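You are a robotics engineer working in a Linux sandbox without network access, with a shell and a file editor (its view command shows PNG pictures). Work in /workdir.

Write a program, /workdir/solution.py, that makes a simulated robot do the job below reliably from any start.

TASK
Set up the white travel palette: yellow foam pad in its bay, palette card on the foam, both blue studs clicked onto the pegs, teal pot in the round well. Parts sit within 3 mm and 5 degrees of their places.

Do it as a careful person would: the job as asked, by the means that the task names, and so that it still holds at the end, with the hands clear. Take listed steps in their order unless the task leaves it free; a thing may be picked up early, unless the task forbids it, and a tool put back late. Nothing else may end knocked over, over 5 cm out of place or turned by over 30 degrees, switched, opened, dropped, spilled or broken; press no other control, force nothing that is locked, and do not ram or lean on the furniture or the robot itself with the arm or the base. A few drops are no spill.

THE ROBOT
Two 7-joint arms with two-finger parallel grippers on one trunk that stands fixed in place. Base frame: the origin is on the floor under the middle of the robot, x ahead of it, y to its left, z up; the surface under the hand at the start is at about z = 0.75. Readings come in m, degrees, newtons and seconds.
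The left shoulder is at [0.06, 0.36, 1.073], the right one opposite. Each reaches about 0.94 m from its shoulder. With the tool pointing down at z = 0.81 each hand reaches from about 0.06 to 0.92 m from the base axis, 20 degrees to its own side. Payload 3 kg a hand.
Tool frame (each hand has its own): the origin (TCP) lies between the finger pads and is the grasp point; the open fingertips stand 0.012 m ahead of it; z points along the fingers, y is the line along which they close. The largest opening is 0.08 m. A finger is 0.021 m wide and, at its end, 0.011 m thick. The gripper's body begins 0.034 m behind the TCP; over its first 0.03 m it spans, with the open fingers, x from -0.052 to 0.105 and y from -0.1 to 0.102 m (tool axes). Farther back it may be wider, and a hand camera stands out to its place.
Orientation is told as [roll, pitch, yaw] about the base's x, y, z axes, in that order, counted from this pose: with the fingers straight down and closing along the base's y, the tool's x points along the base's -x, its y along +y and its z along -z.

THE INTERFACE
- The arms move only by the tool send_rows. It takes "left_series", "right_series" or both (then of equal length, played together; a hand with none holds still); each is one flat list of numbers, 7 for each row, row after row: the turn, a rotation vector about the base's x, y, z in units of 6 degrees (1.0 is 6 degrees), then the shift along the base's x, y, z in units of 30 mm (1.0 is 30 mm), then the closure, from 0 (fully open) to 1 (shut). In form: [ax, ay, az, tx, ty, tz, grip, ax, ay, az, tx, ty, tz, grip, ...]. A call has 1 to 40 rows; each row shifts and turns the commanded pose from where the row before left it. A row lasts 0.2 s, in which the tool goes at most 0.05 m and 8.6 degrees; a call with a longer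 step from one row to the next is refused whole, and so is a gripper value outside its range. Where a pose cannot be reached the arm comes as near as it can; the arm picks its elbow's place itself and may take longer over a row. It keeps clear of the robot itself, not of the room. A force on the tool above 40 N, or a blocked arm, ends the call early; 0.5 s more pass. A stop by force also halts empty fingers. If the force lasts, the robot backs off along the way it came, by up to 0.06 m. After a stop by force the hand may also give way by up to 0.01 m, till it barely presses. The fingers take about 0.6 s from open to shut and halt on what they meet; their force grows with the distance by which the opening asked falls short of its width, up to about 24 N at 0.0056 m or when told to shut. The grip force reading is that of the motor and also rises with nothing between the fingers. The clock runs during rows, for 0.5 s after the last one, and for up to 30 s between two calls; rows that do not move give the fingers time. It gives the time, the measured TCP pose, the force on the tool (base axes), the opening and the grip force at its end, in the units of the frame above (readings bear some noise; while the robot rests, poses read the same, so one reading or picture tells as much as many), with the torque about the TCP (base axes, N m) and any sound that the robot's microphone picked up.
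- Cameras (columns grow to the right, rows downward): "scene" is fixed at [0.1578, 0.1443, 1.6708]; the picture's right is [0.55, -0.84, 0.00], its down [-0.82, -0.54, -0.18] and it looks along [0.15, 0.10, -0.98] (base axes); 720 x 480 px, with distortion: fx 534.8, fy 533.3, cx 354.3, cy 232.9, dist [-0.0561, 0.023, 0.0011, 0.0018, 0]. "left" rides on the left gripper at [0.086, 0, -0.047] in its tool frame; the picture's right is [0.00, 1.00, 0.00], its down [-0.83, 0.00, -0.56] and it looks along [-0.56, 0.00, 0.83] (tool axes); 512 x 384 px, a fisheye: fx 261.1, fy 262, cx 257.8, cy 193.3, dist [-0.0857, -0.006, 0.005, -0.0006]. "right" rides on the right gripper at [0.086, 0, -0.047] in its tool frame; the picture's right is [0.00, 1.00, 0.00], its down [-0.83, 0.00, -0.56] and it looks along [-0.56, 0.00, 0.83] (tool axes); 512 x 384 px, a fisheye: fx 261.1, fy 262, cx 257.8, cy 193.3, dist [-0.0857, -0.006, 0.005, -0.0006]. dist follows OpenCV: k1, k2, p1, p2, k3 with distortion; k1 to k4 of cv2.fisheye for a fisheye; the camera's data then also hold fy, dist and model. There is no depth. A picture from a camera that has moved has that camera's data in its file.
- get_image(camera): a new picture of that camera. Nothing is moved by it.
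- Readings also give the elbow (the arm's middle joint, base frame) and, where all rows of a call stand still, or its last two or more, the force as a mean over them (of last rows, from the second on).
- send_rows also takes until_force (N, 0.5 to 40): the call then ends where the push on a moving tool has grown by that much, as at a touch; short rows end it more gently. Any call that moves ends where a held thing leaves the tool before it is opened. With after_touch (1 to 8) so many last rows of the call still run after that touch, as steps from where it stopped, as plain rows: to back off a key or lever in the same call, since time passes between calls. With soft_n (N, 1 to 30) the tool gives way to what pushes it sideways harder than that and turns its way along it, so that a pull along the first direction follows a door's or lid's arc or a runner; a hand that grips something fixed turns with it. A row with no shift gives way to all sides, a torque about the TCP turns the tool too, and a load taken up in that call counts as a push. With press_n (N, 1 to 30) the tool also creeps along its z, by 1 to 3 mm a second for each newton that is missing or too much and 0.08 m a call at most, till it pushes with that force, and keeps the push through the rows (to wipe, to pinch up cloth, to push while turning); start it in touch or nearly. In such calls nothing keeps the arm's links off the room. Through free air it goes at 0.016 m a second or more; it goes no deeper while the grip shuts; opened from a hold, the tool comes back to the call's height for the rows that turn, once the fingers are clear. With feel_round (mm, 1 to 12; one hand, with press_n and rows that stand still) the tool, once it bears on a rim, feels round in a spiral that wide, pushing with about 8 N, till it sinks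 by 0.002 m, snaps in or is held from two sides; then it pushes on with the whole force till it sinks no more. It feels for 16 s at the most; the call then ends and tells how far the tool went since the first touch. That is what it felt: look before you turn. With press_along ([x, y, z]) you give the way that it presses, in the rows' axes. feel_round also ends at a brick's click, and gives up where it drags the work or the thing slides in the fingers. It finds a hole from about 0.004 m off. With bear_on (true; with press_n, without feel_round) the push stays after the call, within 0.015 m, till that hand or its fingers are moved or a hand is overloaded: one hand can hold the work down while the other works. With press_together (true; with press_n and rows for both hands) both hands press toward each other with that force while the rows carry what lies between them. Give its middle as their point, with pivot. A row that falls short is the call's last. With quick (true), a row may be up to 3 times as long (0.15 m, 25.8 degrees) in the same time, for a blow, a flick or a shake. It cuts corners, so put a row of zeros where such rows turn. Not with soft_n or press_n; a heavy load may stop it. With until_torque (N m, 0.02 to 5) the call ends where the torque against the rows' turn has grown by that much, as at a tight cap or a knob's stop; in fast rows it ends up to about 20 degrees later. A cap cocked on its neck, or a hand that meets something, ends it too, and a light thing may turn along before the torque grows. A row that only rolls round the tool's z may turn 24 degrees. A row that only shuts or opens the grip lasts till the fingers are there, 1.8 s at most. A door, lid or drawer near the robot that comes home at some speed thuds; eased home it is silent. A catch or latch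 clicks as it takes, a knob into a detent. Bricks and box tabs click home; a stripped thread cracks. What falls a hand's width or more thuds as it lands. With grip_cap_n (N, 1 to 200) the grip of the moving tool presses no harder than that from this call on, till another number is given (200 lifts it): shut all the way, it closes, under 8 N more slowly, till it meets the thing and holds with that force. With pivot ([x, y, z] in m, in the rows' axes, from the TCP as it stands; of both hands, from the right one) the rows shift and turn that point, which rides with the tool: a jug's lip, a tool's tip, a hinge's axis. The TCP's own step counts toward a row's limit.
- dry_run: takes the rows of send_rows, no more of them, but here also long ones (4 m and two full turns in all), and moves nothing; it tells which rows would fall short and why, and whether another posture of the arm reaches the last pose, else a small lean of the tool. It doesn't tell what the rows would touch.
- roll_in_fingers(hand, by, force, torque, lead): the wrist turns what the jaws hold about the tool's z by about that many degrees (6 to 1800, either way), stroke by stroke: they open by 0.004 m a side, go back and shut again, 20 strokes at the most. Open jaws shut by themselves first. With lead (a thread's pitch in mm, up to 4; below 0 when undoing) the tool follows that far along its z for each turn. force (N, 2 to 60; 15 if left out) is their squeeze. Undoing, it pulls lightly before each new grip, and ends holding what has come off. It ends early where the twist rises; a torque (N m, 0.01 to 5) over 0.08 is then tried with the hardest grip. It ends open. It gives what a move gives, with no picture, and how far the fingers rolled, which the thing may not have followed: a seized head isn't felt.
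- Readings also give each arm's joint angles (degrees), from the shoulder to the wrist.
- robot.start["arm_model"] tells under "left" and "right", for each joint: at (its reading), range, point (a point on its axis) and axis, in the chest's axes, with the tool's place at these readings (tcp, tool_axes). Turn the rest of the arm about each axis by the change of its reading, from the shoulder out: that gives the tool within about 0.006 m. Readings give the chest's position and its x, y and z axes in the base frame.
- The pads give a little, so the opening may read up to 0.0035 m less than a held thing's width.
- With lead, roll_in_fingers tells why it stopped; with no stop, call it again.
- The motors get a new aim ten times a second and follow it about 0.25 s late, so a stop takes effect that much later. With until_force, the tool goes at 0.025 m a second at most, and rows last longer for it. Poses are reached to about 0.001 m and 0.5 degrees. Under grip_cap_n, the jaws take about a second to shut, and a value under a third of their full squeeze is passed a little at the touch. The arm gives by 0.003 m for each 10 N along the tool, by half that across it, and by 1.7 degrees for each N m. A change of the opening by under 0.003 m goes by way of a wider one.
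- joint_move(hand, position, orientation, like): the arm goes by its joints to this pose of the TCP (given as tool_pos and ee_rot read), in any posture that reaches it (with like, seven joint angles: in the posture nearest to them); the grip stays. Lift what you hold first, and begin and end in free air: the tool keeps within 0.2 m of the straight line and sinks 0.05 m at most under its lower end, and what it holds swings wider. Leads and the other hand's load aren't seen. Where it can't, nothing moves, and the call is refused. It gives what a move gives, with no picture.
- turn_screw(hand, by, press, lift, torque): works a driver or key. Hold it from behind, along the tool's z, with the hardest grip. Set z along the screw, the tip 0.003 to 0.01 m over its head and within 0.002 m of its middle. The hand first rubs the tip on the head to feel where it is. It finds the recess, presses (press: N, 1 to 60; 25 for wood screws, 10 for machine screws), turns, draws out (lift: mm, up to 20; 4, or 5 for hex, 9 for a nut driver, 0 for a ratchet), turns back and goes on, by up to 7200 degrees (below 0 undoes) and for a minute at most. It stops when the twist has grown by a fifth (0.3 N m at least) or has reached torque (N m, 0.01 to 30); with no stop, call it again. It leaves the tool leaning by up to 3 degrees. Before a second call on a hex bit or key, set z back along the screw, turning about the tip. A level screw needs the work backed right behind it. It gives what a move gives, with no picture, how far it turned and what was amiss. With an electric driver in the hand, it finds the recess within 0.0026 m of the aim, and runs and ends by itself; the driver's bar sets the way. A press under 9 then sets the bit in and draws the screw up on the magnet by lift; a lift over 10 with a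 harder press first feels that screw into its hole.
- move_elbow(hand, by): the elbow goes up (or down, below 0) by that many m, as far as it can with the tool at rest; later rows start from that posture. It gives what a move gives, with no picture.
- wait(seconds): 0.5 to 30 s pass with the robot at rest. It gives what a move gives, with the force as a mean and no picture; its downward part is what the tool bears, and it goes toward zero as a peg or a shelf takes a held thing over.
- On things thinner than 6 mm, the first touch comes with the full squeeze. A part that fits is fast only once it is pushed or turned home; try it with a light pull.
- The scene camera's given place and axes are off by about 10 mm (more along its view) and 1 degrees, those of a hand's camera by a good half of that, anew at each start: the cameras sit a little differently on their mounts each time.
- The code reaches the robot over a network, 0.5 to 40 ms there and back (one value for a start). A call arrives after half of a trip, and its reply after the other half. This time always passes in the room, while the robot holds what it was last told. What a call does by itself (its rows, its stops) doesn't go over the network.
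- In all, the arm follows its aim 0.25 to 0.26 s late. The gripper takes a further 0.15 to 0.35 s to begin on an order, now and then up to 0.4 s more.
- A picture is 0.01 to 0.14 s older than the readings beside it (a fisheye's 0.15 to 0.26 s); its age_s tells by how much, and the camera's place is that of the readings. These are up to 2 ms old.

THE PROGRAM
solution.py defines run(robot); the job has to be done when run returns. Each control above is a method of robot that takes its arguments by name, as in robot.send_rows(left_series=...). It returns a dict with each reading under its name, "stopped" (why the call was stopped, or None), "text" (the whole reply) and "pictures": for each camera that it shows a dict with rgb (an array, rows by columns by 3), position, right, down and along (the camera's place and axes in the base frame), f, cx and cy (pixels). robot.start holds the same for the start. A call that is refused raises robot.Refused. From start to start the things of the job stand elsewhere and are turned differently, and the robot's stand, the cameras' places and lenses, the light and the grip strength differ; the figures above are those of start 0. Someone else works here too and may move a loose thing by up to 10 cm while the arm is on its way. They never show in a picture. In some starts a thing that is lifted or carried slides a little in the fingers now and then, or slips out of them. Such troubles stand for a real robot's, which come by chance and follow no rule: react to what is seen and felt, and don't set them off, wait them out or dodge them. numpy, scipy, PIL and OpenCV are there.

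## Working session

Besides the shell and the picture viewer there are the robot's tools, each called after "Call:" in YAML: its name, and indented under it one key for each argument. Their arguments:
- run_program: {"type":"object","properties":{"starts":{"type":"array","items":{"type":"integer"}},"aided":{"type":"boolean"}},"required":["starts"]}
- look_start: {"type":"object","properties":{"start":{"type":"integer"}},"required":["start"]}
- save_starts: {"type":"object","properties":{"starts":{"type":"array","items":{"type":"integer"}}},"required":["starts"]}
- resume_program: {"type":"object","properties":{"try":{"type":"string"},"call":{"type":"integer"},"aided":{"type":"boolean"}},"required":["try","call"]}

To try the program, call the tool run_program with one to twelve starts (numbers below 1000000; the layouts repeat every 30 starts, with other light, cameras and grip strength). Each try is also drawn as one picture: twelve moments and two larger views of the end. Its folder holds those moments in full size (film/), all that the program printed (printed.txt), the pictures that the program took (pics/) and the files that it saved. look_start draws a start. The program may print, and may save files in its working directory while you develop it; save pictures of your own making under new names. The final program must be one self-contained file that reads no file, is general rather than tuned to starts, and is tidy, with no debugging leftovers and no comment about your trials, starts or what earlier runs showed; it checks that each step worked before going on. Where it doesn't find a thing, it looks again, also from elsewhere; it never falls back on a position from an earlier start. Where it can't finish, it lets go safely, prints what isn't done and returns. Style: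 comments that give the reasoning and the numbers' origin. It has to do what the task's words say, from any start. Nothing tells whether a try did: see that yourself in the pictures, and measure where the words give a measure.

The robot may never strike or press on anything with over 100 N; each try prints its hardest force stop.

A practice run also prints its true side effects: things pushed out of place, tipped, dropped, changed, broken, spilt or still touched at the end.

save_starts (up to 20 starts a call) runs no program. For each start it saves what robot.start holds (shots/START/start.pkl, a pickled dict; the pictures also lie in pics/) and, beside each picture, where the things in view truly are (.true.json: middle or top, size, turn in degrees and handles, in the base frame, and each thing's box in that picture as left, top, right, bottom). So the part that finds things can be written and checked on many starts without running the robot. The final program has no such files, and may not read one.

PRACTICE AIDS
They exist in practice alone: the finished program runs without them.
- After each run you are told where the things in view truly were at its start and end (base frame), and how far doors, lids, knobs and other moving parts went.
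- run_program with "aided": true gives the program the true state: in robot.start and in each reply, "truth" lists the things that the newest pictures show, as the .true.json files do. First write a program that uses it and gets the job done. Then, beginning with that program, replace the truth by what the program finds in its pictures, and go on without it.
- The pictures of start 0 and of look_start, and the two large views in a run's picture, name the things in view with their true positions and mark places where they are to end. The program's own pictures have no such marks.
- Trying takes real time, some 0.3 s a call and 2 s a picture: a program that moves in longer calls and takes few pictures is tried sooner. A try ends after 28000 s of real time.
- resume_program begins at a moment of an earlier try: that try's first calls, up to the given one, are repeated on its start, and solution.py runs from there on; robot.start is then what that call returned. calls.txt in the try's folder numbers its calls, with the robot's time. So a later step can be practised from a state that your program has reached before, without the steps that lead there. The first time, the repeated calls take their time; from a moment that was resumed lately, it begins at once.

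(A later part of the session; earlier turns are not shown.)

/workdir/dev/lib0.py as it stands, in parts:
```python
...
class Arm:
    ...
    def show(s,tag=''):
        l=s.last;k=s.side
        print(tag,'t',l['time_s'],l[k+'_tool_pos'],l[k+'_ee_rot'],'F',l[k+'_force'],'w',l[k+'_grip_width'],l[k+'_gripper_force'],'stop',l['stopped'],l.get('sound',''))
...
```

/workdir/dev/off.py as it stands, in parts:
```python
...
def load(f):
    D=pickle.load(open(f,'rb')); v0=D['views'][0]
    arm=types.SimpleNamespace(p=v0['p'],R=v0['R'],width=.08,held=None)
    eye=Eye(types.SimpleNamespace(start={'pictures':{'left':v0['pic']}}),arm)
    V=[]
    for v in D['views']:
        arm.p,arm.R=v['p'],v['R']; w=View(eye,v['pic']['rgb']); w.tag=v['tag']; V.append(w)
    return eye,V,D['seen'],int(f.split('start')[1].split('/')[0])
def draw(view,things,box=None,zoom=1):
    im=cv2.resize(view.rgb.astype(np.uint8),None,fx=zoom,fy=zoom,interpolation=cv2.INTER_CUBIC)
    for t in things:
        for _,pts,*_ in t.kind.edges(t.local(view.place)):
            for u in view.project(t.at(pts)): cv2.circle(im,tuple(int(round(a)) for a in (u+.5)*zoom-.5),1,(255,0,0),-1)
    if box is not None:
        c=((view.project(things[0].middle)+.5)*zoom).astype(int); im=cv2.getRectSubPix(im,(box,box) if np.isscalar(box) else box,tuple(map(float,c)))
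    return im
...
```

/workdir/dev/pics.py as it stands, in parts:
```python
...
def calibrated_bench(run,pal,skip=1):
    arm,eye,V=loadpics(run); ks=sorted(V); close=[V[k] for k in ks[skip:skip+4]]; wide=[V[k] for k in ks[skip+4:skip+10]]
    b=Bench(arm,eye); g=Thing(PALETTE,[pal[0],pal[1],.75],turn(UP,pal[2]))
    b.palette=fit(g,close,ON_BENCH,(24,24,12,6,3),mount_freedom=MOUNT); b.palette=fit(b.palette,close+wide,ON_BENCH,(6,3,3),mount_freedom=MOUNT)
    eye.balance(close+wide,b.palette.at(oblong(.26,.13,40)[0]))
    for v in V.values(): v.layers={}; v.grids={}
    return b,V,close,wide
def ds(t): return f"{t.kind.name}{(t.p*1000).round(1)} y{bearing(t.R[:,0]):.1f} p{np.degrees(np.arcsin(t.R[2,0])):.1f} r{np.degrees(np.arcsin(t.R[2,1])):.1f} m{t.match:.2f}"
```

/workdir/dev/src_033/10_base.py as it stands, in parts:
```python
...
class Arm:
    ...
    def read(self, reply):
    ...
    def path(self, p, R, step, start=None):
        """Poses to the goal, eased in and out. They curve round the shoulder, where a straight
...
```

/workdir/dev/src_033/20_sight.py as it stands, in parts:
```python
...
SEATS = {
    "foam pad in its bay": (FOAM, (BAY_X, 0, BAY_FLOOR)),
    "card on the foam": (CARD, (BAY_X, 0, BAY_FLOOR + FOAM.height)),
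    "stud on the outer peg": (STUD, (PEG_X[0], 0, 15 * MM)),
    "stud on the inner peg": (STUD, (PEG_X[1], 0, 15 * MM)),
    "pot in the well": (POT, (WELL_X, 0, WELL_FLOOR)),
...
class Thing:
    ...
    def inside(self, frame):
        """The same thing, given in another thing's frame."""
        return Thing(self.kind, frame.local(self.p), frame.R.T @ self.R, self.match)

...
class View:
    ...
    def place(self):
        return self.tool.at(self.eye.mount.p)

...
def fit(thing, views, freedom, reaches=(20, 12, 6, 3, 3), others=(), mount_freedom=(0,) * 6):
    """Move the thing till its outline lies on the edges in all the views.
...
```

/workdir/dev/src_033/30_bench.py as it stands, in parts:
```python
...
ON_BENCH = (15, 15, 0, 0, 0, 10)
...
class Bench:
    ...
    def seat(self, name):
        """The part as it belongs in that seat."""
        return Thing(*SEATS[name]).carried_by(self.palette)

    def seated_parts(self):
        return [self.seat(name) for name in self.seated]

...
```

Call:
run_program:
  starts: [1032,1033,1034,1035,1036,1037,1038,1039,1040,1041,1042,1043]

```text
start 1032: the program ran to its end; ended at 1419 s after 762 calls; force stops 0; side effects: none; picture: runs/034_start1032/film.png
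truly, at the start (base frame, m): travel palette middle [0.641, 0.167, 0.761], turned 82.0 degrees; yellow foam pad middle [0.819, 0.229, 0.76], turned 85.0 degrees; palette card middle [0.841, 0.285, 0.761], turned -177.0 degrees; teal water pot middle [0.775, 0.049, 0.765], turned 75.0 degrees; blue press stud middle [0.673, 0.305, 0.757], turned 113.0 degrees; blue press stud middle [0.779, 0.134, 0.757], turned 179.0 degrees; model barrel middle [0.878, -0.012, 0.77], turned -90.0 degrees; model crate middle [0.9, -0.085, 0.767], turned -78.0 degrees; bottle cap middle [0.895, -0.265, 0.808], turned -82.0 degrees; model altar middle [0.915, 0.09, 0.766], turned -118.0 degrees; work mat middle [0.945, 0.01, 0.751], turned -90.0 degrees; model wall middle [0.975, 0.012, 0.77], turned -66.0 degrees; light flesh paint bottle middle [0.895, -0.265, 0.784], turned -82.0 degrees; model pillar middle [1.01, -0.075, 0.779], turned -65.0 degrees; model tower middle [1.005, 0.105, 0.788], turned -90.0 degrees; round battlement middle [0.49, 0.628, 0.749], turned 0.0 degrees
truly, at the end (base frame, m): travel palette middle [0.639, 0.167, 0.761], turned 83.0 degrees; yellow foam pad middle [0.636, 0.146, 0.761], turned 83.0 degrees; palette card middle [0.635, 0.145, 0.764], turned 83.0 degrees; teal water pot middle [0.649, 0.245, 0.771], turned -57.0 degrees; blue press stud middle [0.629, 0.082, 0.772], turned 99.0 degrees; blue press stud middle [0.644, 0.209, 0.772], turned -93.0 degrees; pad rest middle [0.7, 0.392, 0.757], turned -90.0 degrees; model altar middle [0.915, 0.09, 0.766], turned -118.0 degrees; model barrel middle [0.878, -0.012, 0.77], turned -90.0 degrees; work mat middle [0.945, 0.01, 0.751], turned -90.0 degrees; model crate middle [0.9, -0.085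, 0.767], turned -78.0 degrees; model tower middle [1.005, 0.105, 0.788], turned -90.0 degrees; model wall middle [0.975, 0.012, 0.77], turned -66.0 degrees
truly, parts that move: top desk drawer unit drawer slides from 0 (shut) to 315 (open) mm: 0 at the start, 0 to 0 on the way, 0 at the end; second desk drawer unit drawer slides from 0 (shut) to 315 (open) mm: 0 at the start, 0 to 0 on the way, 0 at the end

start 1033: the program ran to its end; ended at 1007 s after 508 calls; force stops 0; side effects: none; picture: runs/034_start1033/film.png
truly, at the start (base frame, m): travel palette middle [0.656, 0.145, 0.761], turned -90.0 degrees; yellow foam pad middle [0.776, 0.279, 0.761], turned -107.0 degrees; palette card middle [0.841, 0.141, 0.759], turned 2.0 degrees; teal water pot middle [0.601, 0.31, 0.765], turned -155.0 degrees; blue press stud middle [0.572, 0.062, 0.757], turned 124.0 degrees; blue press stud middle [0.731, -0.024, 0.757], turned 63.0 degrees; pad rest middle [0.7, 0.342, 0.757], turned -90.0 degrees; model barrel middle [0.878, -0.062, 0.77], turned -90.0 degrees; model crate middle [0.9, -0.135, 0.767], turned -78.0 degrees; round battlement middle [0.49, 0.578, 0.749], turned 0.0 degrees; bottle cap middle [0.895, -0.315, 0.808], turned -82.0 degrees; light flesh paint bottle middle [0.895, -0.315, 0.784], turned -82.0 degrees; blue capped turret middle [0.414, 0.64, 0.761], turned 0.0 degrees; work mat middle [0.945, -0.04, 0.751], turned -90.0 degrees; model altar middle [0.915, 0.04, 0.766], turned -118.0 degrees; short castle wall middle [0.492, 0.678, 0.761], turned 94.0 degrees
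truly, at the end (base frame, m): travel palette middle [0.656, 0.145, 0.761], turned -90.0 degrees; yellow foam pad middle [0.656, 0.167, 0.761], turned -91.0 degrees; palette card middle [0.655, 0.168, 0.764], turned 89.0 degrees; teal water pot middle [0.656, 0.065, 0.771], turned -173.0 degrees; blue press stud middle [0.656, 0.231, 0.772], turned 138.0 degrees; blue press stud middle [0.655, 0.103, 0.772], turned 63.0 degrees; pad rest middle [0.7, 0.342, 0.757], turned -90.0 degrees; model altar middle [0.919, 0.032, 0.766], turned -116.0 degrees; model barrel middle [0.884, -0.071, 0.77], turned -89.0 degrees; palette lid middle [0.953, 0.307, 0.756], turned -88.0 degrees; model tower middle [1.008, 0.05, 0.788], turned -88.0 degrees; work mat middle [0.951, -0.047, 0.751], turned -88.0 degrees
truly, parts that move: third desk drawer unit drawer slides from 0 (shut) to 315 (open) mm: 0 at the start, 0 to 0 on the way, 0 at the end; top desk drawer unit drawer slides from 0 (shut) to 315 (open) mm: 0 at the start, 0 to 0 on the way, 0 at the end; second desk drawer unit drawer slides from 0 (shut) to 315 (open) mm: 0 at the start, 0 to 0 on the way, 0 at the end

start 1034: the program ran to its end; ended at 584 s after 331 calls; force stops 0; side effects: none; picture: runs/034_start1034/film.png
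truly, at the start (base frame, m): travel palette middle [0.64, 0.186, 0.761], turned -95.0 degrees; yellow foam pad middle [0.805, 0.362, 0.761], turned 169.0 degrees; palette card middle [0.733, 0.486, 0.758], turned 46.0 degrees; teal water pot middle [0.781, 0.27, 0.765], turned -128.0 degrees; blue press stud middle [0.559, 0.38, 0.757], turned -26.0 degrees; blue press stud middle [0.778, 0.188, 0.757], turned 105.0 degrees; round battlement middle [0.44, 0.628, 0.749], turned 0.0 degrees; blue capped turret middle [0.364, 0.69, 0.761], turned 0.0 degrees; short castle wall middle [0.442, 0.728, 0.761], turned 94.0 degrees; gate pier middle [0.368, 0.76, 0.767], turned 7.0 degrees; castle base middle [0.19, 0.695, 0.752], turned 0.0 degrees; pad rest middle [0.663, 0.393, 0.757], turned -85.0 degrees
truly, at the end (base frame, m): travel palette middle [0.641, 0.186, 0.761], turned -95.0 degrees; yellow foam pad middle [0.643, 0.209, 0.761], turned 85.0 degrees; palette card middle [0.643, 0.209, 0.764], turned -95.0 degrees; teal water pot middle [0.634, 0.107, 0.771], turned -140.0 degrees; blue press stud middle [0.648, 0.272, 0.772], turned -31.0 degrees; blue press stud middle [0.637, 0.145, 0.772], turned 101.0 degrees; pad rest middle [0.663, 0.393, 0.757], turned -85.0 degrees; model altar middle [0.865, 0.09, 0.766], turned -118.0 degrees; model barrel middle [0.828, -0.012, 0.77], turned -90.0 degrees; model tower middle [0.955, 0.105, 0.788], turned -90.0 degrees; work mat middle [0.895, 0.01, 0.751], turned -90.0 degrees; model wall middle [0.925, 0.012, 0.77], turned -66.0 degrees; model crate middle [0.85, -0.085, 0.767], turned -78.0 degrees; palette lid middle [0.937, 0.362, 0.756], turned -91.0 degrees
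truly, parts that move: top desk drawer unit drawer slides from 0 (shut) to 315 (open) mm: 0 at the start, 0 to 0 on the way, 0 at the end; second desk drawer unit drawer slides from 0 (shut) to 315 (open) mm: 0 at the start, 0 to 0 on the way, 0 at the end; third desk drawer unit drawer slides from 0 (shut) to 315 (open) mm: 0 at the start, 0 to 0 on the way, 0 at the end

start 1035: the program ran to its end; ended at 707 s after 356 calls; force stops 0; side effects: none; picture: runs/034_start1035/film.png
truly, at the start (base frame, m): travel palette middle [0.642, 0.182, 0.761], turned 93.0 degrees; yellow foam pad middle [0.76, 0.35, 0.768], turned 94.0 degrees; palette card middle [0.761, 0.369, 0.764], turned 59.0 degrees; teal water pot middle [0.754, 0.154, 0.765], turned -95.0 degrees; blue press stud middle [0.788, 0.24, 0.757], turned -8.0 degrees; blue press stud middle [0.738, 0.023, 0.757], turned -135.0 degrees; round battlement middle [0.49, 0.628, 0.749], turned 0.0 degrees; blue capped turret middle [0.414, 0.69, 0.761], turned 0.0 degrees; short castle wall middle [0.492, 0.728, 0.761], turned 94.0 degrees; pad rest middle [0.7, 0.392, 0.757], turned -90.0 degrees; gate pier middle [0.418, 0.76, 0.767], turned 7.0 degrees; model barrel middle [0.878, -0.012, 0.77], turned -90.0 degrees; castle base middle [0.24, 0.695, 0.752], turned 0.0 degrees
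truly, at the end (base frame, m): travel palette middle [0.642, 0.182, 0.761], turned 93.0 degrees; yellow foam pad middle [0.643, 0.159, 0.761], turned 92.0 degrees; palette card middle [0.643, 0.16, 0.764], turned 92.0 degrees; teal water pot middle [0.638, 0.261, 0.771], turned -103.0 degrees; blue press stud middle [0.646, 0.096, 0.772], turned -29.0 degrees; blue press stud middle [0.64, 0.224, 0.772], turned -116.0 degrees; pad rest middle [0.7, 0.392, 0.757], turned -90.0 degrees; model altar middle [0.915, 0.09, 0.766], turned -118.0 degrees; work mat middle [0.945, 0.01, 0.751], turned -90.0 degrees; palette lid middle [0.95, 0.365, 0.756], turned -89.0 degrees
truly, parts that move: top desk drawer unit drawer slides from 0 (shut) to 315 (open) mm: 0 at the start, 0 to 0 on the way, 0 at the end; second desk drawer unit drawer slides from 0 (shut) to 315 (open) mm: 0 at the start, 0 to 0 on the way, 0 at the end

start 1036: the program ran to its end; ended at 748 s after 340 calls; force stops 0; side effects: none; picture: runs/034_start1036/film.png
truly, at the start (base frame, m): travel palette middle [0.642, 0.147, 0.761], turned -90.0 degrees; yellow foam pad middle [0.718, 0.336, 0.767], turned -14.0 degrees; palette card middle [0.833, 0.365, 0.758], turned -93.0 degrees; teal water pot middle [0.776, 0.23, 0.765], turned -139.0 degrees; blue press stud middle [0.623, 0.38, 0.757], turned -136.0 degrees; blue press stud middle [0.732, 0.059, 0.757], turned -120.0 degrees; round battlement middle [0.49, 0.578, 0.749], turned 0.0 degrees; blue capped turret middle [0.414, 0.64, 0.761], turned 0.0 degrees; castle base middle [0.24, 0.645, 0.752], turned 0.0 degrees; short castle wall middle [0.492, 0.678, 0.761], turned 94.0 degrees; gate pier middle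 [0.418, 0.71, 0.767], turned 7.0 degrees; pad rest middle [0.723, 0.367, 0.757], turned -92.0 degrees
truly, at the end (base frame, m): travel palette middle [0.641, 0.147, 0.761], turned -90.0 degrees; yellow foam pad middle [0.641, 0.169, 0.761], turned -90.0 degrees; palette card middle [0.64, 0.169, 0.764], turned -89.0 degrees; teal water pot middle [0.641, 0.068, 0.771], turned -147.0 degrees; blue press stud middle [0.641, 0.233, 0.772], turned -106.0 degrees; blue press stud middle [0.642, 0.105, 0.772], turned -128.0 degrees; pad rest middle [0.697, 0.364, 0.757], turned -89.0 degrees; model altar middle [0.915, 0.04, 0.766], turned -118.0 degrees; model barrel middle [0.878, -0.062, 0.77], turned -90.0 degrees; palette lid middle [0.952, 0.305, 0.756], turned -84.0 degrees; work mat middle [0.945, -0.04, 0.751], turned -90.0 degrees; model tower middle [1.005, 0.055, 0.788], turned -90.0 degrees
truly, parts that move: top desk drawer unit drawer slides from 0 (shut) to 315 (open) mm: 0 at the start, 0 to 0 on the way, 0 at the end; second desk drawer unit drawer slides from 0 (shut) to 315 (open) mm: 0 at the start, 0 to 0 on the way, 0 at the end; third desk drawer unit drawer slides from 0 (shut) to 315 (open) mm: 0 at the start, 0 to 0 on the way, 0 at the end

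start 1037: the program ran to its end; ended at 388 s after 221 calls; force stops 0; side effects: none; picture: runs/034_start1037/film.png
truly, at the start (base frame, m): travel palette middle [0.372, 0.079, 0.761], turned -83.0 degrees; yellow foam pad middle [0.407, 0.289, 0.761], turned 152.0 degrees; palette card middle [0.567, 0.263, 0.762], turned -37.0 degrees; teal water pot middle [0.476, 0.11, 0.765], turned 134.0 degrees; blue press stud middle [0.289, 0.133, 0.757], turned 60.0 degrees; blue press stud middle [0.416, -0.06, 0.757], turned 61.0 degrees; model barrel middle [0.578, -0.062, 0.77], turned -90.0 degrees; pad rest middle [0.406, 0.365, 0.757], turned -100.0 degrees; model crate middle [0.6, -0.135, 0.767], turned -78.0 degrees; model altar middle [0.615, 0.04, 0.766], turned -118.0 degrees; work mat middle [0.645, -0.04, 0.751], turned -90.0 degrees; model wall middle [0.675, -0.038, 0.77], turned -66.0 degrees; bottle cap middle [0.595, -0.315, 0.808], turned -82.0 degrees; model pillar middle [0.71, -0.125, 0.779], turned -65.0 degrees; model tower middle [0.705, 0.055, 0.788], turned -90.0 degrees; light flesh paint bottle middle [0.595, -0.315, 0.784], turned -82.0 degrees
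truly, at the end (base frame, m): travel palette middle [0.371, 0.08, 0.761], turned -83.0 degrees; yellow foam pad middle [0.368, 0.102, 0.761], turned 97.0 degrees; palette card middle [0.368, 0.102, 0.764], turned -82.0 degrees; teal water pot middle [0.381, 0.001, 0.771], turned 126.0 degrees; blue press stud middle [0.36, 0.165, 0.772], turned 67.0 degrees; blue press stud middle [0.377, 0.038, 0.772], turned 61.0 degrees; model altar middle [0.615, 0.04, 0.766], turned -118.0 degrees; model barrel middle [0.578, -0.062, 0.77], turned -90.0 degrees; pad rest middle [0.406, 0.365, 0.757], turned -100.0 degrees; bottle cap middle [0.595, -0.315, 0.808], turned -82.0 degrees; light flesh paint bottle middle [0.595, -0.315, 0.784], turned -82.0 degrees; work mat middle [0.645, -0.04, 0.751], turned -90.0 degrees; model crate middle [0.6, -0.135, 0.767], turned -78.0 degrees; model tower middle [0.705, 0.055, 0.788], turned -90.0 degrees; model wall middle [0.675, -0.038, 0.77], turned -66.0 degrees; palette lid middle [0.665, 0.281, 0.756], turned -93.0 degrees
truly, parts that move: top desk drawer unit drawer slides from 0 (shut) to 315 (open) mm: 0 at the start, 0 to 0 on the way, 0 at the end; second desk drawer unit drawer slides from 0 (shut) to 315 (open) mm: 0 at the start, 0 to 0 on the way, 0 at the end

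start 1038: the program ran to its end; ended at 480 s after 268 calls; force stops 0; side effects: none; picture: runs/034_start1038/film.png
truly, at the start (base frame, m): travel palette middle [0.662, 0.054, 0.761], turned 75.0 degrees; yellow foam pad middle [0.804, 0.359, 0.766], turned 57.0 degrees; palette card middle [0.66, 0.365, 0.764], turned -177.0 degrees; teal water pot middle [0.781, 0.01, 0.765], turned -120.0 degrees; blue press stud middle [0.67, 0.205, 0.757], turned 175.0 degrees; blue press stud middle [0.768, 0.158, 0.757], turned -170.0 degrees; model barrel middle [0.878, -0.062, 0.77], turned -90.0 degrees; model crate middle [0.9, -0.135, 0.767], turned -78.0 degrees; bottle cap middle [0.895, -0.315, 0.808], turned -82.0 degrees; round battlement middle [0.49, 0.578, 0.749], turned 0.0 degrees; light flesh paint bottle middle [0.895, -0.315, 0.784], turned -82.0 degrees; pad rest middle [0.698, 0.311, 0.757], turned -118.0 degrees; blue capped turret middle [0.414, 0.64, 0.761], turned 0.0 degrees; work mat middle [0.945, -0.04, 0.751], turned -90.0 degrees; model altar middle [0.915, 0.04, 0.766], turned -118.0 degrees; model wall middle [0.975, -0.038, 0.77], turned -66.0 degrees
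truly, at the end (base frame, m): travel palette middle [0.662, 0.055, 0.761], turned 75.0 degrees; yellow foam pad middle [0.656, 0.033, 0.761], turned 74.0 degrees; palette card middle [0.656, 0.032, 0.764], turned 74.0 degrees; teal water pot middle [0.683, 0.131, 0.771], turned -150.0 degrees; blue press stud middle [0.639, -0.028, 0.772], turned 160.0 degrees; blue press stud middle [0.673, 0.095, 0.772], turned -170.0 degrees; model barrel middle [0.878, -0.062, 0.77], turned -90.0 degrees; pad rest middle [0.698, 0.314, 0.757], turned -118.0 degrees; model altar middle [0.915, 0.04, 0.766], turned -118.0 degrees; model crate middle [0.9, -0.135, 0.767], turned -78.0 degrees; work mat middle [0.945, -0.04, 0.751], turned -90.0 degrees; model wall middle [0.975, -0.038, 0.77], turned -66.0 degrees; model tower middle [1.005, 0.055, 0.788], turned -90.0 degrees; palette lid middle [0.943, 0.285, 0.756], turned -97.0 degrees
truly, parts that move: second desk drawer unit drawer slides from 0 (shut) to 315 (open) mm: 0 at the start, 0 to 0 on the way, 0 at the end; third desk drawer unit drawer slides from 0 (shut) to 315 (open) mm: 0 at the start, 0 to 0 on the way, 0 at the end

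start 1039: the program ran to its end; ended at 568 s after 299 calls; force stops 0; side effects: none; picture: runs/034_start1039/film.png
truly, at the start (base frame, m): travel palette middle [0.448, 0.15, 0.761], turned -87.0 degrees; yellow foam pad middle [0.684, 0.174, 0.763], turned -161.0 degrees; palette card middle [0.581, 0.427, 0.75], turned -54.0 degrees; teal water pot middle [0.584, 0.027, 0.765], turned 147.0 degrees; blue press stud middle [0.577, -0.029, 0.757], turned -119.0 degrees; blue press stud middle [0.532, 0.11, 0.757], turned 122.0 degrees; model barrel middle [0.678, -0.062, 0.77], turned -90.0 degrees; model crate middle [0.7, -0.135, 0.767], turned -78.0 degrees; model altar middle [0.715, 0.04, 0.766], turned -118.0 degrees; model wall middle [0.775, -0.038, 0.77], turned -66.0 degrees; work mat middle [0.745, -0.04, 0.751], turned -90.0 degrees; pad rest middle [0.5, 0.342, 0.757], turned -90.0 degrees; model tower middle [0.805, 0.055, 0.788], turned -90.0 degrees; model pillar middle [0.81, -0.125, 0.779], turned -65.0 degrees; bottle cap middle [0.695, -0.315, 0.808], turned -82.0 degrees; light flesh paint bottle middle [0.695, -0.315, 0.784], turned -82.0 degrees
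truly, at the end (base frame, m): travel palette middle [0.448, 0.15, 0.761], turned -86.0 degrees; yellow foam pad middle [0.447, 0.172, 0.761], turned 94.0 degrees; palette card middle [0.446, 0.172, 0.764], turned -86.0 degrees; teal water pot middle [0.454, 0.072, 0.771], turned 122.0 degrees; blue press stud middle [0.451, 0.108, 0.772], turned -122.0 degrees; blue press stud middle [0.443, 0.236, 0.772], turned 125.0 degrees; pad rest middle [0.5, 0.342, 0.757], turned -90.0 degrees; model altar middle [0.715, 0.04, 0.766], turned -118.0 degrees; model barrel middle [0.678, -0.062, 0.77], turned -90.0 degrees; bottle cap middle [0.695, -0.315, 0.808], turned -82.0 degrees; work mat middle [0.745, -0.04, 0.751], turned -90.0 degrees; model tower middle [0.805, 0.055, 0.788], turned -90.0 degrees; palette lid middle [0.782, 0.287, 0.756], turned -79.0 degrees; light flesh paint bottle middle [0.695, -0.315, 0.784], turned -82.0 degrees

start 1040: the program ran to its end; ended at 421 s after 245 calls; force stops 0; side effects: none; picture: runs/034_start1040/film.png
truly, at the start (base frame, m): travel palette middle [0.59, 0.219, 0.761], turned -81.0 degrees; yellow foam pad middle [0.72, 0.289, 0.753], turned 2.0 degrees; palette card middle [0.609, 0.455, 0.764], turned 107.0 degrees; teal water pot middle [0.58, 0.034, 0.765], turned -132.0 degrees; blue press stud middle [0.706, 0.141, 0.757], turned -90.0 degrees; blue press stud middle [0.744, 0.363, 0.757], turned -66.0 degrees; pad rest middle [0.636, 0.414, 0.757], turned -98.0 degrees; round battlement middle [0.44, 0.628, 0.749], turned 0.0 degrees; model barrel middle [0.828, -0.012, 0.77], turned -90.0 degrees
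truly, at the end (base frame, m): travel palette middle [0.612, 0.238, 0.761], turned -85.0 degrees; yellow foam pad middle [0.609, 0.261, 0.761], turned -85.0 degrees; palette card middle [0.61, 0.261, 0.764], turned 95.0 degrees; teal water pot middle [0.62, 0.159, 0.771], turned -127.0 degrees; blue press stud middle [0.604, 0.324, 0.772], turned -86.0 degrees; blue press stud middle [0.616, 0.196, 0.772], turned -75.0 degrees; pad rest middle [0.636, 0.414, 0.757], turned -98.0 degrees; model altar middle [0.865, 0.09, 0.766], turned -118.0 degrees; model barrel middle [0.828, -0.012, 0.77], turned -90.0 degrees; palette lid middle [0.9, 0.365, 0.756], turned -89.0 degrees; model tower middle [0.955, 0.105, 0.788], turned -90.0 degrees; work mat middle [0.895, 0.01, 0.751], turned -90.0 degrees
truly, parts that move: top desk drawer unit drawer slides from 0 (shut) to 315 (open) mm: 0 at the start, 0 to 0 on the way, 0 at the end; second desk drawer unit drawer slides from 0 (shut) to 315 (open) mm: 0 at the start, 0 to 0 on the way, 0 at the end

start 1041: the program ran to its end; ended at 488 s after 274 calls; force stops 0; side effects: none; picture: runs/034_start1041/film.png
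truly, at the start (base frame, m): travel palette middle [0.655, 0.117, 0.761], turned -95.0 degrees; yellow foam pad middle [0.642, 0.298, 0.766], turned 157.0 degrees; palette card middle [0.795, 0.375, 0.757], turned -176.0 degrees; teal water pot middle [0.745, 0.036, 0.765], turned 53.0 degrees; blue press stud middle [0.776, 0.232, 0.757], turned 81.0 degrees; blue press stud middle [0.749, 0.157, 0.757], turned -151.0 degrees; round battlement middle [0.44, 0.578, 0.749], turned 0.0 degrees; blue capped turret middle [0.364, 0.64, 0.761], turned 0.0 degrees; short castle wall middle [0.442, 0.678, 0.761], turned 94.0 degrees; pad rest middle [0.65, 0.342, 0.757], turned -90.0 degrees; gate pier middle [0.368, 0.71, 0.767], turned 7.0 degrees; model barrel middle [0.828, -0.062, 0.77], turned -90.0 degrees; model crate middle [0.85, -0.135, 0.767], turned -78.0 degrees
truly, at the end (base frame, m): travel palette middle [0.588, 0.133, 0.761], turned -90.0 degrees; yellow foam pad middle [0.588, 0.155, 0.761], turned 90.0 degrees; palette card middle [0.588, 0.156, 0.764], turned 90.0 degrees; teal water pot middle [0.587, 0.055, 0.771], turned 46.0 degrees; blue press stud middle [0.588, 0.091, 0.772], turned 74.0 degrees; blue press stud middle [0.588, 0.219, 0.772], turned -152.0 degrees; pad rest middle [0.65, 0.342, 0.757], turned -90.0 degrees; model altar middle [0.865, 0.04, 0.766], turned -118.0 degrees; model barrel middle [0.828, -0.062, 0.77], turned -90.0 degrees; work mat middle [0.895, -0.04, 0.751], turned -90.0 degrees; model tower middle [0.955, 0.055, 0.788], turned -90.0 degrees; model crate middle [0.85, -0.135, 0.767], turned -78.0 degrees
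truly, parts that move: top desk drawer unit drawer slides from 0 (shut) to 315 (open) mm: 0 at the start, 0 to 0 on the way, 0 at the end; second desk drawer unit drawer slides from 0 (shut) to 315 (open) mm: 0 at the start, 0 to 0 on the way, 0 at the end; third desk drawer unit drawer slides from 0 (shut) to 315 (open) mm: 0 at the start, 0 to 0 on the way, 0 at the end

start 1042: the program ran to its end; ended at 676 s after 322 calls; force stops 0; side effects: none; picture: runs/034_start1042/film.png
truly, at the start (base frame, m): travel palette middle [0.631, 0.12, 0.761], turned -79.0 degrees; yellow foam pad middle [0.69, 0.315, 0.761], turned -26.0 degrees; palette card middle [0.734, 0.388, 0.762], turned -84.0 degrees; teal water pot middle [0.77, 0.135, 0.765], turned -101.0 degrees; blue press stud middle [0.772, 0.213, 0.757], turned 150.0 degrees; blue press stud middle [0.793, 0.055, 0.757], turned -25.0 degrees; model barrel middle [0.878, -0.012, 0.77], turned -90.0 degrees; model crate middle [0.9, -0.085, 0.767], turned -78.0 degrees; pad rest middle [0.658, 0.399, 0.757], turned -83.0 degrees; bottle cap middle [0.895, -0.265, 0.808], turned -82.0 degrees; model altar middle [0.915, 0.09, 0.766], turned -118.0 degrees; round battlement middle [0.49, 0.628, 0.749], turned 0.0 degrees; work mat middle [0.945, 0.01, 0.751], turned -90.0 degrees; model wall middle [0.975, 0.012, 0.77], turned -66.0 degrees; light flesh paint bottle middle [0.895, -0.265, 0.784], turned -82.0 degrees; blue capped turret middle [0.414, 0.69, 0.761], turned 0.0 degrees
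truly, at the end (base frame, m): travel palette middle [0.631, 0.119, 0.761], turned -79.0 degrees; yellow foam pad middle [0.626, 0.141, 0.761], turned -79.0 degrees; palette card middle [0.626, 0.142, 0.764], turned -78.0 degrees; teal water pot middle [0.646, 0.041, 0.771], turned -105.0 degrees; blue press stud middle [0.614, 0.204, 0.772], turned 147.0 degrees; blue press stud middle [0.639, 0.078, 0.772], turned -36.0 degrees; pad rest middle [0.658, 0.399, 0.757], turned -83.0 degrees; model barrel middle [0.878, -0.012, 0.77], turned -90.0 degrees; model altar middle [0.915, 0.09, 0.766], turned -118.0 degrees; model crate middle [0.9, -0.085, 0.767], turned -78.0 degrees; work mat middle [0.945, 0.01, 0.751], turned -90.0 degrees; model wall middle [0.975, 0.012, 0.77], turned -66.0 degrees; model tower middle [1.005, 0.105, 0.788], turned -90.0 degrees
truly, parts that move: top desk drawer unit drawer slides from 0 (shut) to 315 (open) mm: 0 at the start, 0 to 0 on the way, 0 at the end; second desk drawer unit drawer slides from 0 (shut) to 315 (open) mm: 0 at the start, 0 to 0 on the way, 0 at the end; third desk drawer unit drawer slides from 0 (shut) to 315 (open) mm: 0 at the start, 0 to 0 on the way, 0 at the end

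start 1043: the program ran to its end; ended at 499 s after 263 calls; force stops 0; side effects: none; picture: runs/034_start1043/film.png
truly, at the start (base frame, m): travel palette middle [0.481, 0.283, 0.761], turned -92.0 degrees; yellow foam pad middle [0.701, 0.488, 0.763], turned 152.0 degrees; palette card middle [0.692, 0.324, 0.758], turned -74.0 degrees; teal water pot middle [0.496, 0.073, 0.765], turned 161.0 degrees; blue press stud middle [0.627, 0.199, 0.757], turned 83.0 degrees; blue press stud middle [0.516, 0.548, 0.757], turned 169.0 degrees; pad rest middle [0.55, 0.442, 0.757], turned -90.0 degrees; model barrel middle [0.728, 0.038, 0.77], turned -90.0 degrees; model crate middle [0.75, -0.035, 0.767], turned -78.0 degrees; round battlement middle [0.34, 0.678, 0.749], turned 0.0 degrees; model altar middle [0.765, 0.14, 0.766], turned -118.0 degrees; work mat middle [0.795, 0.06, 0.751], turned -90.0 degrees; bottle cap middle [0.745, -0.215, 0.808], turned -82.0 degrees; model wall middle [0.825, 0.062, 0.77], turned -66.0 degrees; blue capped turret middle [0.264, 0.74, 0.761], turned 0.0 degrees; short castle wall middle [0.342, 0.778, 0.761], turned 94.0 degrees
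truly, at the end (base frame, m): travel palette middle [0.481, 0.283, 0.761], turned -92.0 degrees; yellow foam pad middle [0.481, 0.305, 0.761], turned 88.0 degrees; palette card middle [0.481, 0.305, 0.764], turned -92.0 degrees; teal water pot middle [0.478, 0.204, 0.771], turned 177.0 degrees; blue press stud middle [0.479, 0.241, 0.772], turned 81.0 degrees; blue press stud middle [0.483, 0.369, 0.772], turned 160.0 degrees; pad rest middle [0.55, 0.442, 0.757], turned -90.0 degrees; model altar middle [0.765, 0.14, 0.766], turned -118.0 degrees; model barrel middle [0.728, 0.038, 0.77], turned -90.0 degrees; palette lid middle [0.817, 0.418, 0.756], turned -90.0 degrees
truly, parts that move: second desk drawer unit drawer slides from 0 (shut) to 315 (open) mm: 0 at the start, 0 to 0 on the way, 0 at the end; third desk drawer unit drawer slides from 0 (shut) to 315 (open) mm: 0 at the start, 0 to 0 on the way, 0 at the end; top desk drawer unit drawer slides from 0 (shut) to 315 (open) mm: 0 at the start, 0 to 0 on the way, 0 at the end
```

```bash
cd /workdir; cat > dev/judge.py <<'EOF'
# lines: start pal(x y yaw) foam(x y yaw) card(x y yaw) pot(x y) stud(x y) stud(x y), in mm
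import sys,numpy as np
for l in sys.stdin:
    if not l.strip(): continue
    n,*v=map(float,l.split()); p=np.array(v[:2]); u=np.array([np.cos(np.radians(v[2])),np.sin(np.radians(v[2]))])
    e=lambda q,s:min(np.linalg.norm(np.array(q)-p-k*u) for k in s); a=lambda y:abs((y-v[2]+90)%180-90)
    print(int(n),'foam %.1f/%d card %.1f/%d pot %.1f studs %.1f %.1f'%(e(v[3:5],[-22.3]),a(v[5]),e(v[6:8],[-22.3]),a(v[8]),e(v[9:11],[78.7]),e(v[11:13],[-86.8,42.2]),e(v[13:15],[-86.8,42.2])))
EOF
python3 dev/judge.py <<'EOF'
1032 639 167 83 636 146 83 635 145 83 649 245 629 82 644 209
1033 656 145 -90 656 167 -91 655 168 89 656 65 656 231 655 103
1034 641 186 -95 643 209 85 643 209 -95 634 107 648 272 637 145
1035 642 182 93 643 159 92 643 160 92 638 261 646 96 640 224
1036 641 147 -90 641 169 -90 640 169 -89 641 68 641 233 642 105
1037 371 80 -83 368 102 97 368 102 -82 381 1 360 165 377 38
1038 662 55 75 656 33 74 656 32 74 683 131 639 -28 673 95
1039 448 150 -86 447 172 94 446 172 -86 454 72 451 108 443 236
1040 612 238 -85 609 261 -85 610 261 95 620 159 604 324 616 196
1041 588 133 -90 588 155 90 588 156 90 587 55 588 91 588 219
1042 631 119 -79 626 141 -79 626 142 -78 646 41 614 204 639 78
1043 481 283 -92 481 305 88 481 305 -92 478 204 479 241 483 369
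EOF
cat runs/034_start10*/printed.txt | head; ls runs/034_start1032; head -30 runs/034_start1032/calls.txt | cut -c1-200
```

```text
1032 foam 1.2/0 card 1.3/0 pot 0.4 studs 1.3 0.2
1033 foam 0.3/1 card 1.2/1 pot 1.3 studs 0.8 1.0
1034 foam 0.8/0 card 0.8/0 pot 0.6 studs 0.7 1.1
1035 foam 0.7/1 card 0.3/1 pot 0.4 studs 0.9 0.3
1036 foam 0.3/0 card 1.0/1 pot 0.3 studs 0.8 1.0
1037 foam 0.3/0 card 0.3/1 pot 1.0 studs 1.2 0.9
1038 foam 0.5/1 card 1.5/1 pot 0.6 studs 1.0 0.8
1039 foam 0.6/0 card 0.5/0 pot 0.7 studs 0.1 1.2
1040 foam 1.3/0 card 0.8/0 pot 1.3 studs 0.6 0.3
1041 foam 0.3/0 card 0.7/0 pot 1.2 studs 0.2 0.8
1042 foam 0.8/0 card 1.3/1 pot 0.7 studs 0.5 0.4
1043 foam 0.8/0 card 0.8/0 pot 0.4 studs 0.6 1.3
calls.txt
film
film.png
pics
printed.txt
solution.py
1 3.2 s send_rows
2 5.5 s send_rows
3 5.5 s get_image
4 9.0 s send_rows
5 9.0 s get_image
6 13.5 s send_rows
7 13.5 s get_image
8 18.2 s send_rows
9 18.2 s get_image
10 21.5 s send_rows
11 21.5 s get_image
12 24.8 s send_rows
13 24.8 s get_image
14 28.4 s send_rows
15 28.4 s get_image
16 31.9 s send_rows
17 31.9 s get_image
18 34.2 s send_rows
19 34.2 s get_image
20 36.6 s send_rows
21 36.6 s get_image
22 41.7 s send_rows
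23 41.7 s get_image
24 43.8 s send_rows
25 43.9 s get_image
26 46.0 s send_rows
27 46.0 s get_image
28 59.0 s send_rows
29 61.5 s send_rows
30 69.4 s send_rows
```

View /workdir/runs/034_start1032/film.png

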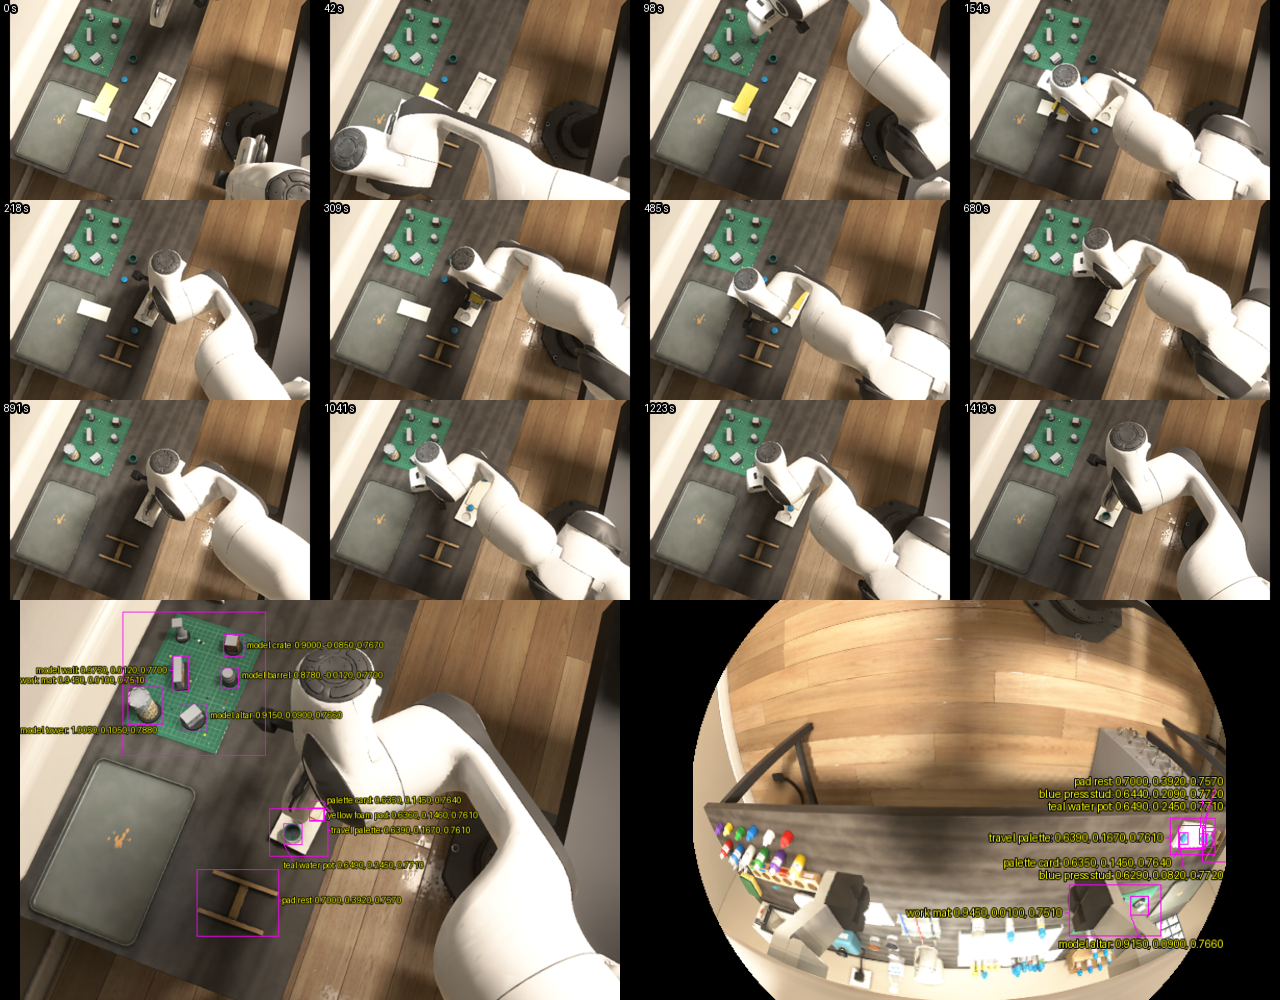

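```bash
cd /workdir && cat > dev/strip.py <<'EOF'
# low pictures (pick / hold / hover) of a run, with times
import sys,glob,json,os,numpy as np,cv2
run=sys.argv[1]; t0,t1=map(float,sys.argv[2:4]); zmax=float(sys.argv[4]) if len(sys.argv)>4 else .895
T={int(l.split()[0]):float(l.split()[1]) for l in open(f'/workdir/runs/{run}/calls.txt')}
fs=sorted(glob.glob(f'/workdir/runs/{run}/pics/*_left.png'),key=lambda f:int(os.path.basename(f).split('_')[0]))[1:]
G=[float(l.split()[1]) for l in open(f'/workdir/runs/{run}/calls.txt') if 'get_image' in l]
ims=[]
for f,t in zip(fs,G):
    j=json.load(open(f[:-4]+'.json'))
    if t0<=t<=t1 and j['position'][2]<zmax:
        im=cv2.resize(cv2.imread(f)[40:360,96:416],(180,180),interpolation=cv2.INTER_AREA); cv2.putText(im,f"{t:.0f}s #{os.path.basename(f).split('_')[0]}",(2,12),0,.45,(0,0,255),1); ims.append(im)
print(len(fs),len(G),len(ims))
while len(ims)%9: ims.append(ims[0]*0)
cv2.imwrite('/workdir/dev/v.png',np.vstack([np.hstack(ims[i:i+9]) for i in range(0,len(ims),9)]))
EOF
python3 dev/strip.py 034_start1032 60 1420 0.878
```

```text
245 245 44
```

View /workdir/dev/v.png

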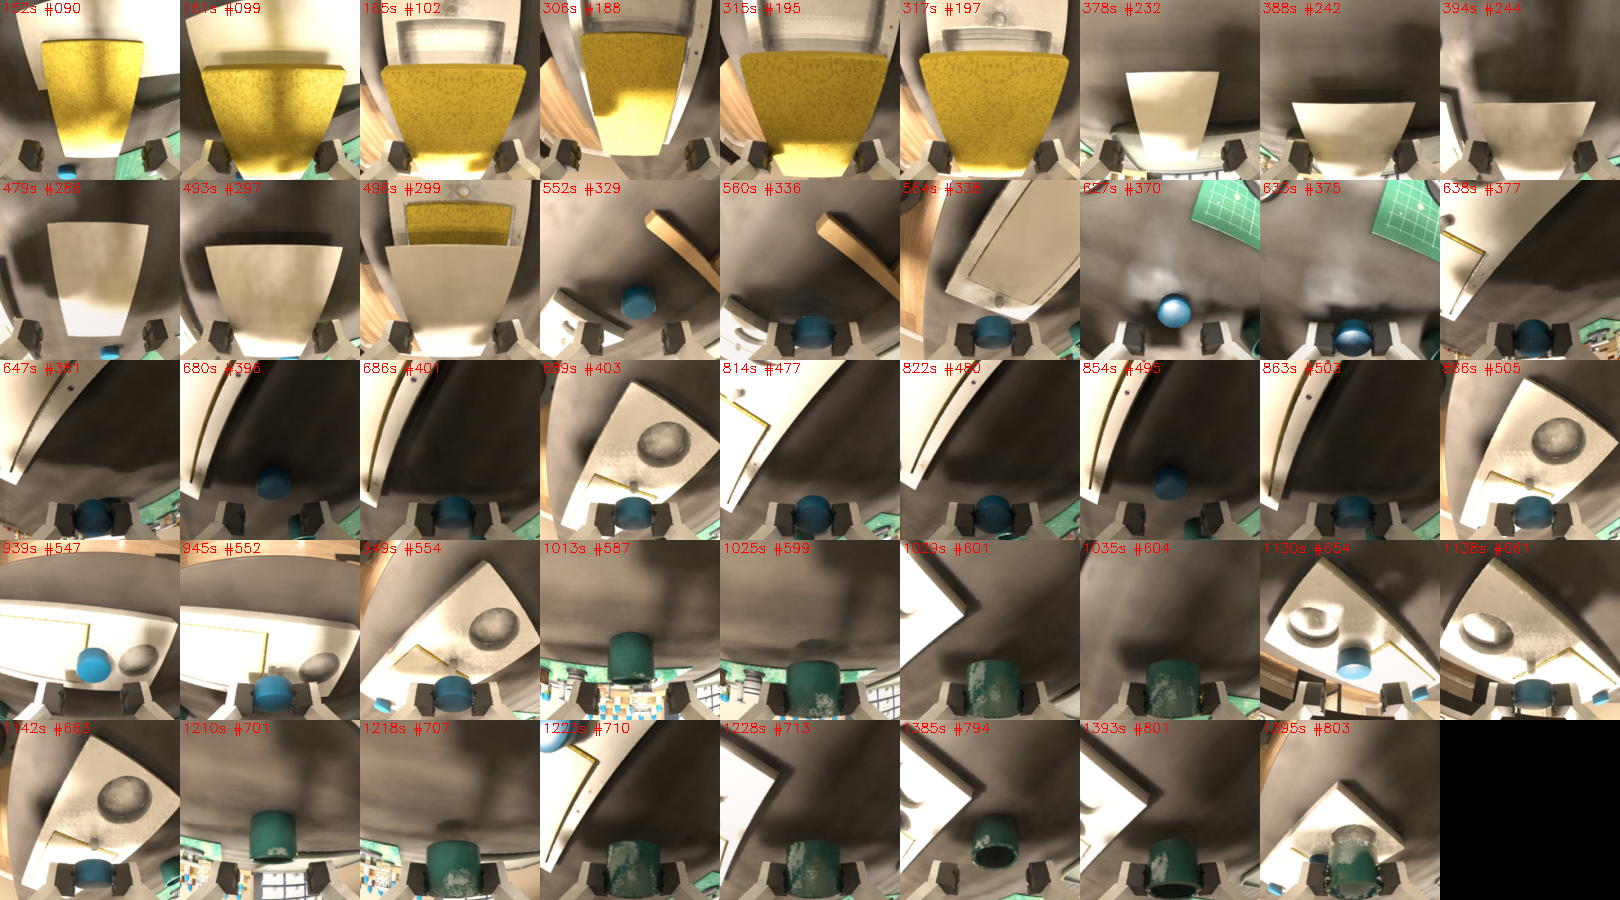

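```bash
cd /workdir && cat > dev/h4.py <<'EOF'
exec(open('/workdir/dev/pics.py').read())
run='034_start1032'
b,V,close,wide=calibrated_bench(run,(.641,.167,82))
G=[float(l.split()[1]) for l in open(f'/workdir/runs/{run}/calls.txt') if 'get_image' in l]
ks=sorted(V); print(ds(b.palette),b.eye.cast)
out=[]
for k,t in zip(ks,G):
    if t>560:
        z=V[k].place[2]; out.append(f"{k}{'W' if z>1 else 'c' if z>.878 else '.'}")
print(' '.join(out))
EOF
python3 dev/h4.py
```

```text
palette[640.4 167.1 750. ] y81.9 p0.0 r0.0 m0.91 [-0.13  0.16]
338. 351c 353c 355c 362c 365c 367c 370. 375. 377. 381. 388c 390c 392c 396. 401. 403. 415c 417c 419c 429c 431c 433c 435W 437c 439c 441c 449W 451W 453W 455W 457W 459W 461c 463c 465c 469. 475. 477. 480. 487c 489c 492c 495. 503. 505. 519c 521c 524c 526W 528c 530c 532c 539c 541c 543c 547. 552. 554. 563c 565c 567c 580c 582c 584c 587. 599. 601. 604. 612c 614c 616c 620c 622c 624c 626W 628c 630c 632c 634W 636W 638W 641W 643W 645W 647c 649c 651c 654. 661. 663. 678c 680c 682c 694c 696c 698c 701. 707. 710. 713. 720c 722c 724c 728c 730c 732c 734W 736c 738c 740c 742W 744W 746W 749W 751W 753W 755c 757c 759c 761W 763c 765c 767c 774W 776W 778W 780W 782W 785W 787c 789c 791c 794. 801. 803. 814c 816c 818c
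```

```bash
cd /workdir && cat > dev/h5.py <<'EOF'
exec(open('/workdir/dev/pics.py').read())
run='034_start1032'
b,V,close,wide=calibrated_bench(run,(.641,.167,82))
pal=b.palette; b.seated=list(SEATS)[:3]; ims=[]
for tri in ((351,353,355),(415,417,419),(429,431,433),(437,439,441),(519,521,524),(528,530,532),(563,565,567),(620,622,624),(628,630,632),(678,680,682),(728,730,732),(814,816,818)):
    views=[V[k] for k in tri]; b.palette=fit(pal,views,ON_BENCH,(12,6,3,3),b.seated_parts())
    s=[fit(b.seat(n),views,(2,2,2,0,0,0),(6,3,3)) for n in list(SEATS)[2:]]
    print(tri,ds(b.palette),[f"{t.match:.2f} {(t.inside(b.seat(n)).p*1000).round(1)}" for t,n in zip(s,list(SEATS)[2:])])
    if tri[0] in (415,519): ims+=[draw(v,[b.palette]+s[:2]) for v in views]
show(ims,3)
EOF
python3 dev/h5.py
```

```text
(351, 353, 355) palette[639.8 166.2 750. ] y82.4 p0.0 r0.0 m0.82 ['0.68 [-0.  -0.1 -0.8]', '0.00 [0. 0. 0.]', '0.04 [ 1.9 -0.1  1.8]']
(415, 417, 419) palette[639.4 166.3 750. ] y82.4 p0.0 r0.0 m0.86 ['0.64 [-0.2 -0.  -0.9]', '0.73 [ 0.1 -0.1 -0.9]', '0.05 [ 2.6 -0.1  0.9]']
(429, 431, 433) palette[639.4 166.2 750. ] y82.6 p0.0 r0.0 m0.71 ['0.70 [-0.   0.  -0.9]', '0.71 [ 0.  -0.5 -0.4]', '0.02 [0.8 1.8 1.1]']
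(437, 439, 441) palette[639.4 166.2 750. ] y82.4 p0.0 r0.0 m0.85 ['0.70 [ 0.8 -0.3 -0.1]', '0.62 [ 0.1 -0.3  0.2]', '0.04 [0.6 1.1 2.6]']
(519, 521, 524) palette[639.4 166.3 750. ] y82.6 p0.0 r0.0 m0.66 ['0.70 [ 0.5 -0.1 -0.3]', '0.71 [ 0.  -0.3 -0.3]', '0.03 [2.7 0.1 1. ]']
(528, 530, 532) palette[639.6 166.3 750. ] y82.5 p0.0 r0.0 m0.75 ['0.64 [-0.  -0.1 -0.6]', '0.65 [ 0.   0.  -1.3]', '0.06 [ 1.5 -0.7  3.2]']
(563, 565, 567) palette[638.8 166.9 750. ] y82.7 p0.0 r0.0 m0.92 ['0.83 [ 1.2 -0.2  0.4]', '0.85 [-0.3 -0.7  0.6]', '0.04 [ 1.5 -0.9  3.3]']
(620, 622, 624) palette[638.9 166.9 750. ] y82.6 p0.0 r0.0 m0.67 ['0.71 [-0.2 -0.4 -0.6]', '0.60 [-0.1 -0.7 -0.4]', '0.05 [ 2.1 -1.2  2.6]']
(628, 630, 632) palette[639.1 166.  750. ] y82.8 p0.0 r0.0 m0.68 ['0.69 [ 0.   0.  -0.6]', '0.50 [ 0.2 -0.2 -0.8]', '0.04 [1.9 0.3 3. ]']
(678, 680, 682) palette[638.1 167.4 750. ] y83.2 p0.0 r0.0 m0.88 ['0.71 [-0.2 -0.1 -1.1]', '0.83 [ 0.  -0.2  0.6]', '0.04 [ 0.5 -1.7  3.7]']
(728, 730, 732) palette[638.  167.3 750. ] y83.1 p0.0 r0.0 m0.68 ['0.61 [-0.2 -0.3 -0.6]', '0.53 [-0.  -0.6 -0.7]', '0.06 [2.5 0.2 2.2]']
(814, 816, 818) palette[638.7 166.9 750. ] y83.2 p0.0 r0.0 m0.69 ['0.68 [-0.1 -0.1 -0.3]', '0.77 [ 0.  0. -1.]', '0.61 [ 0.1 -0.2  0.5]']
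```

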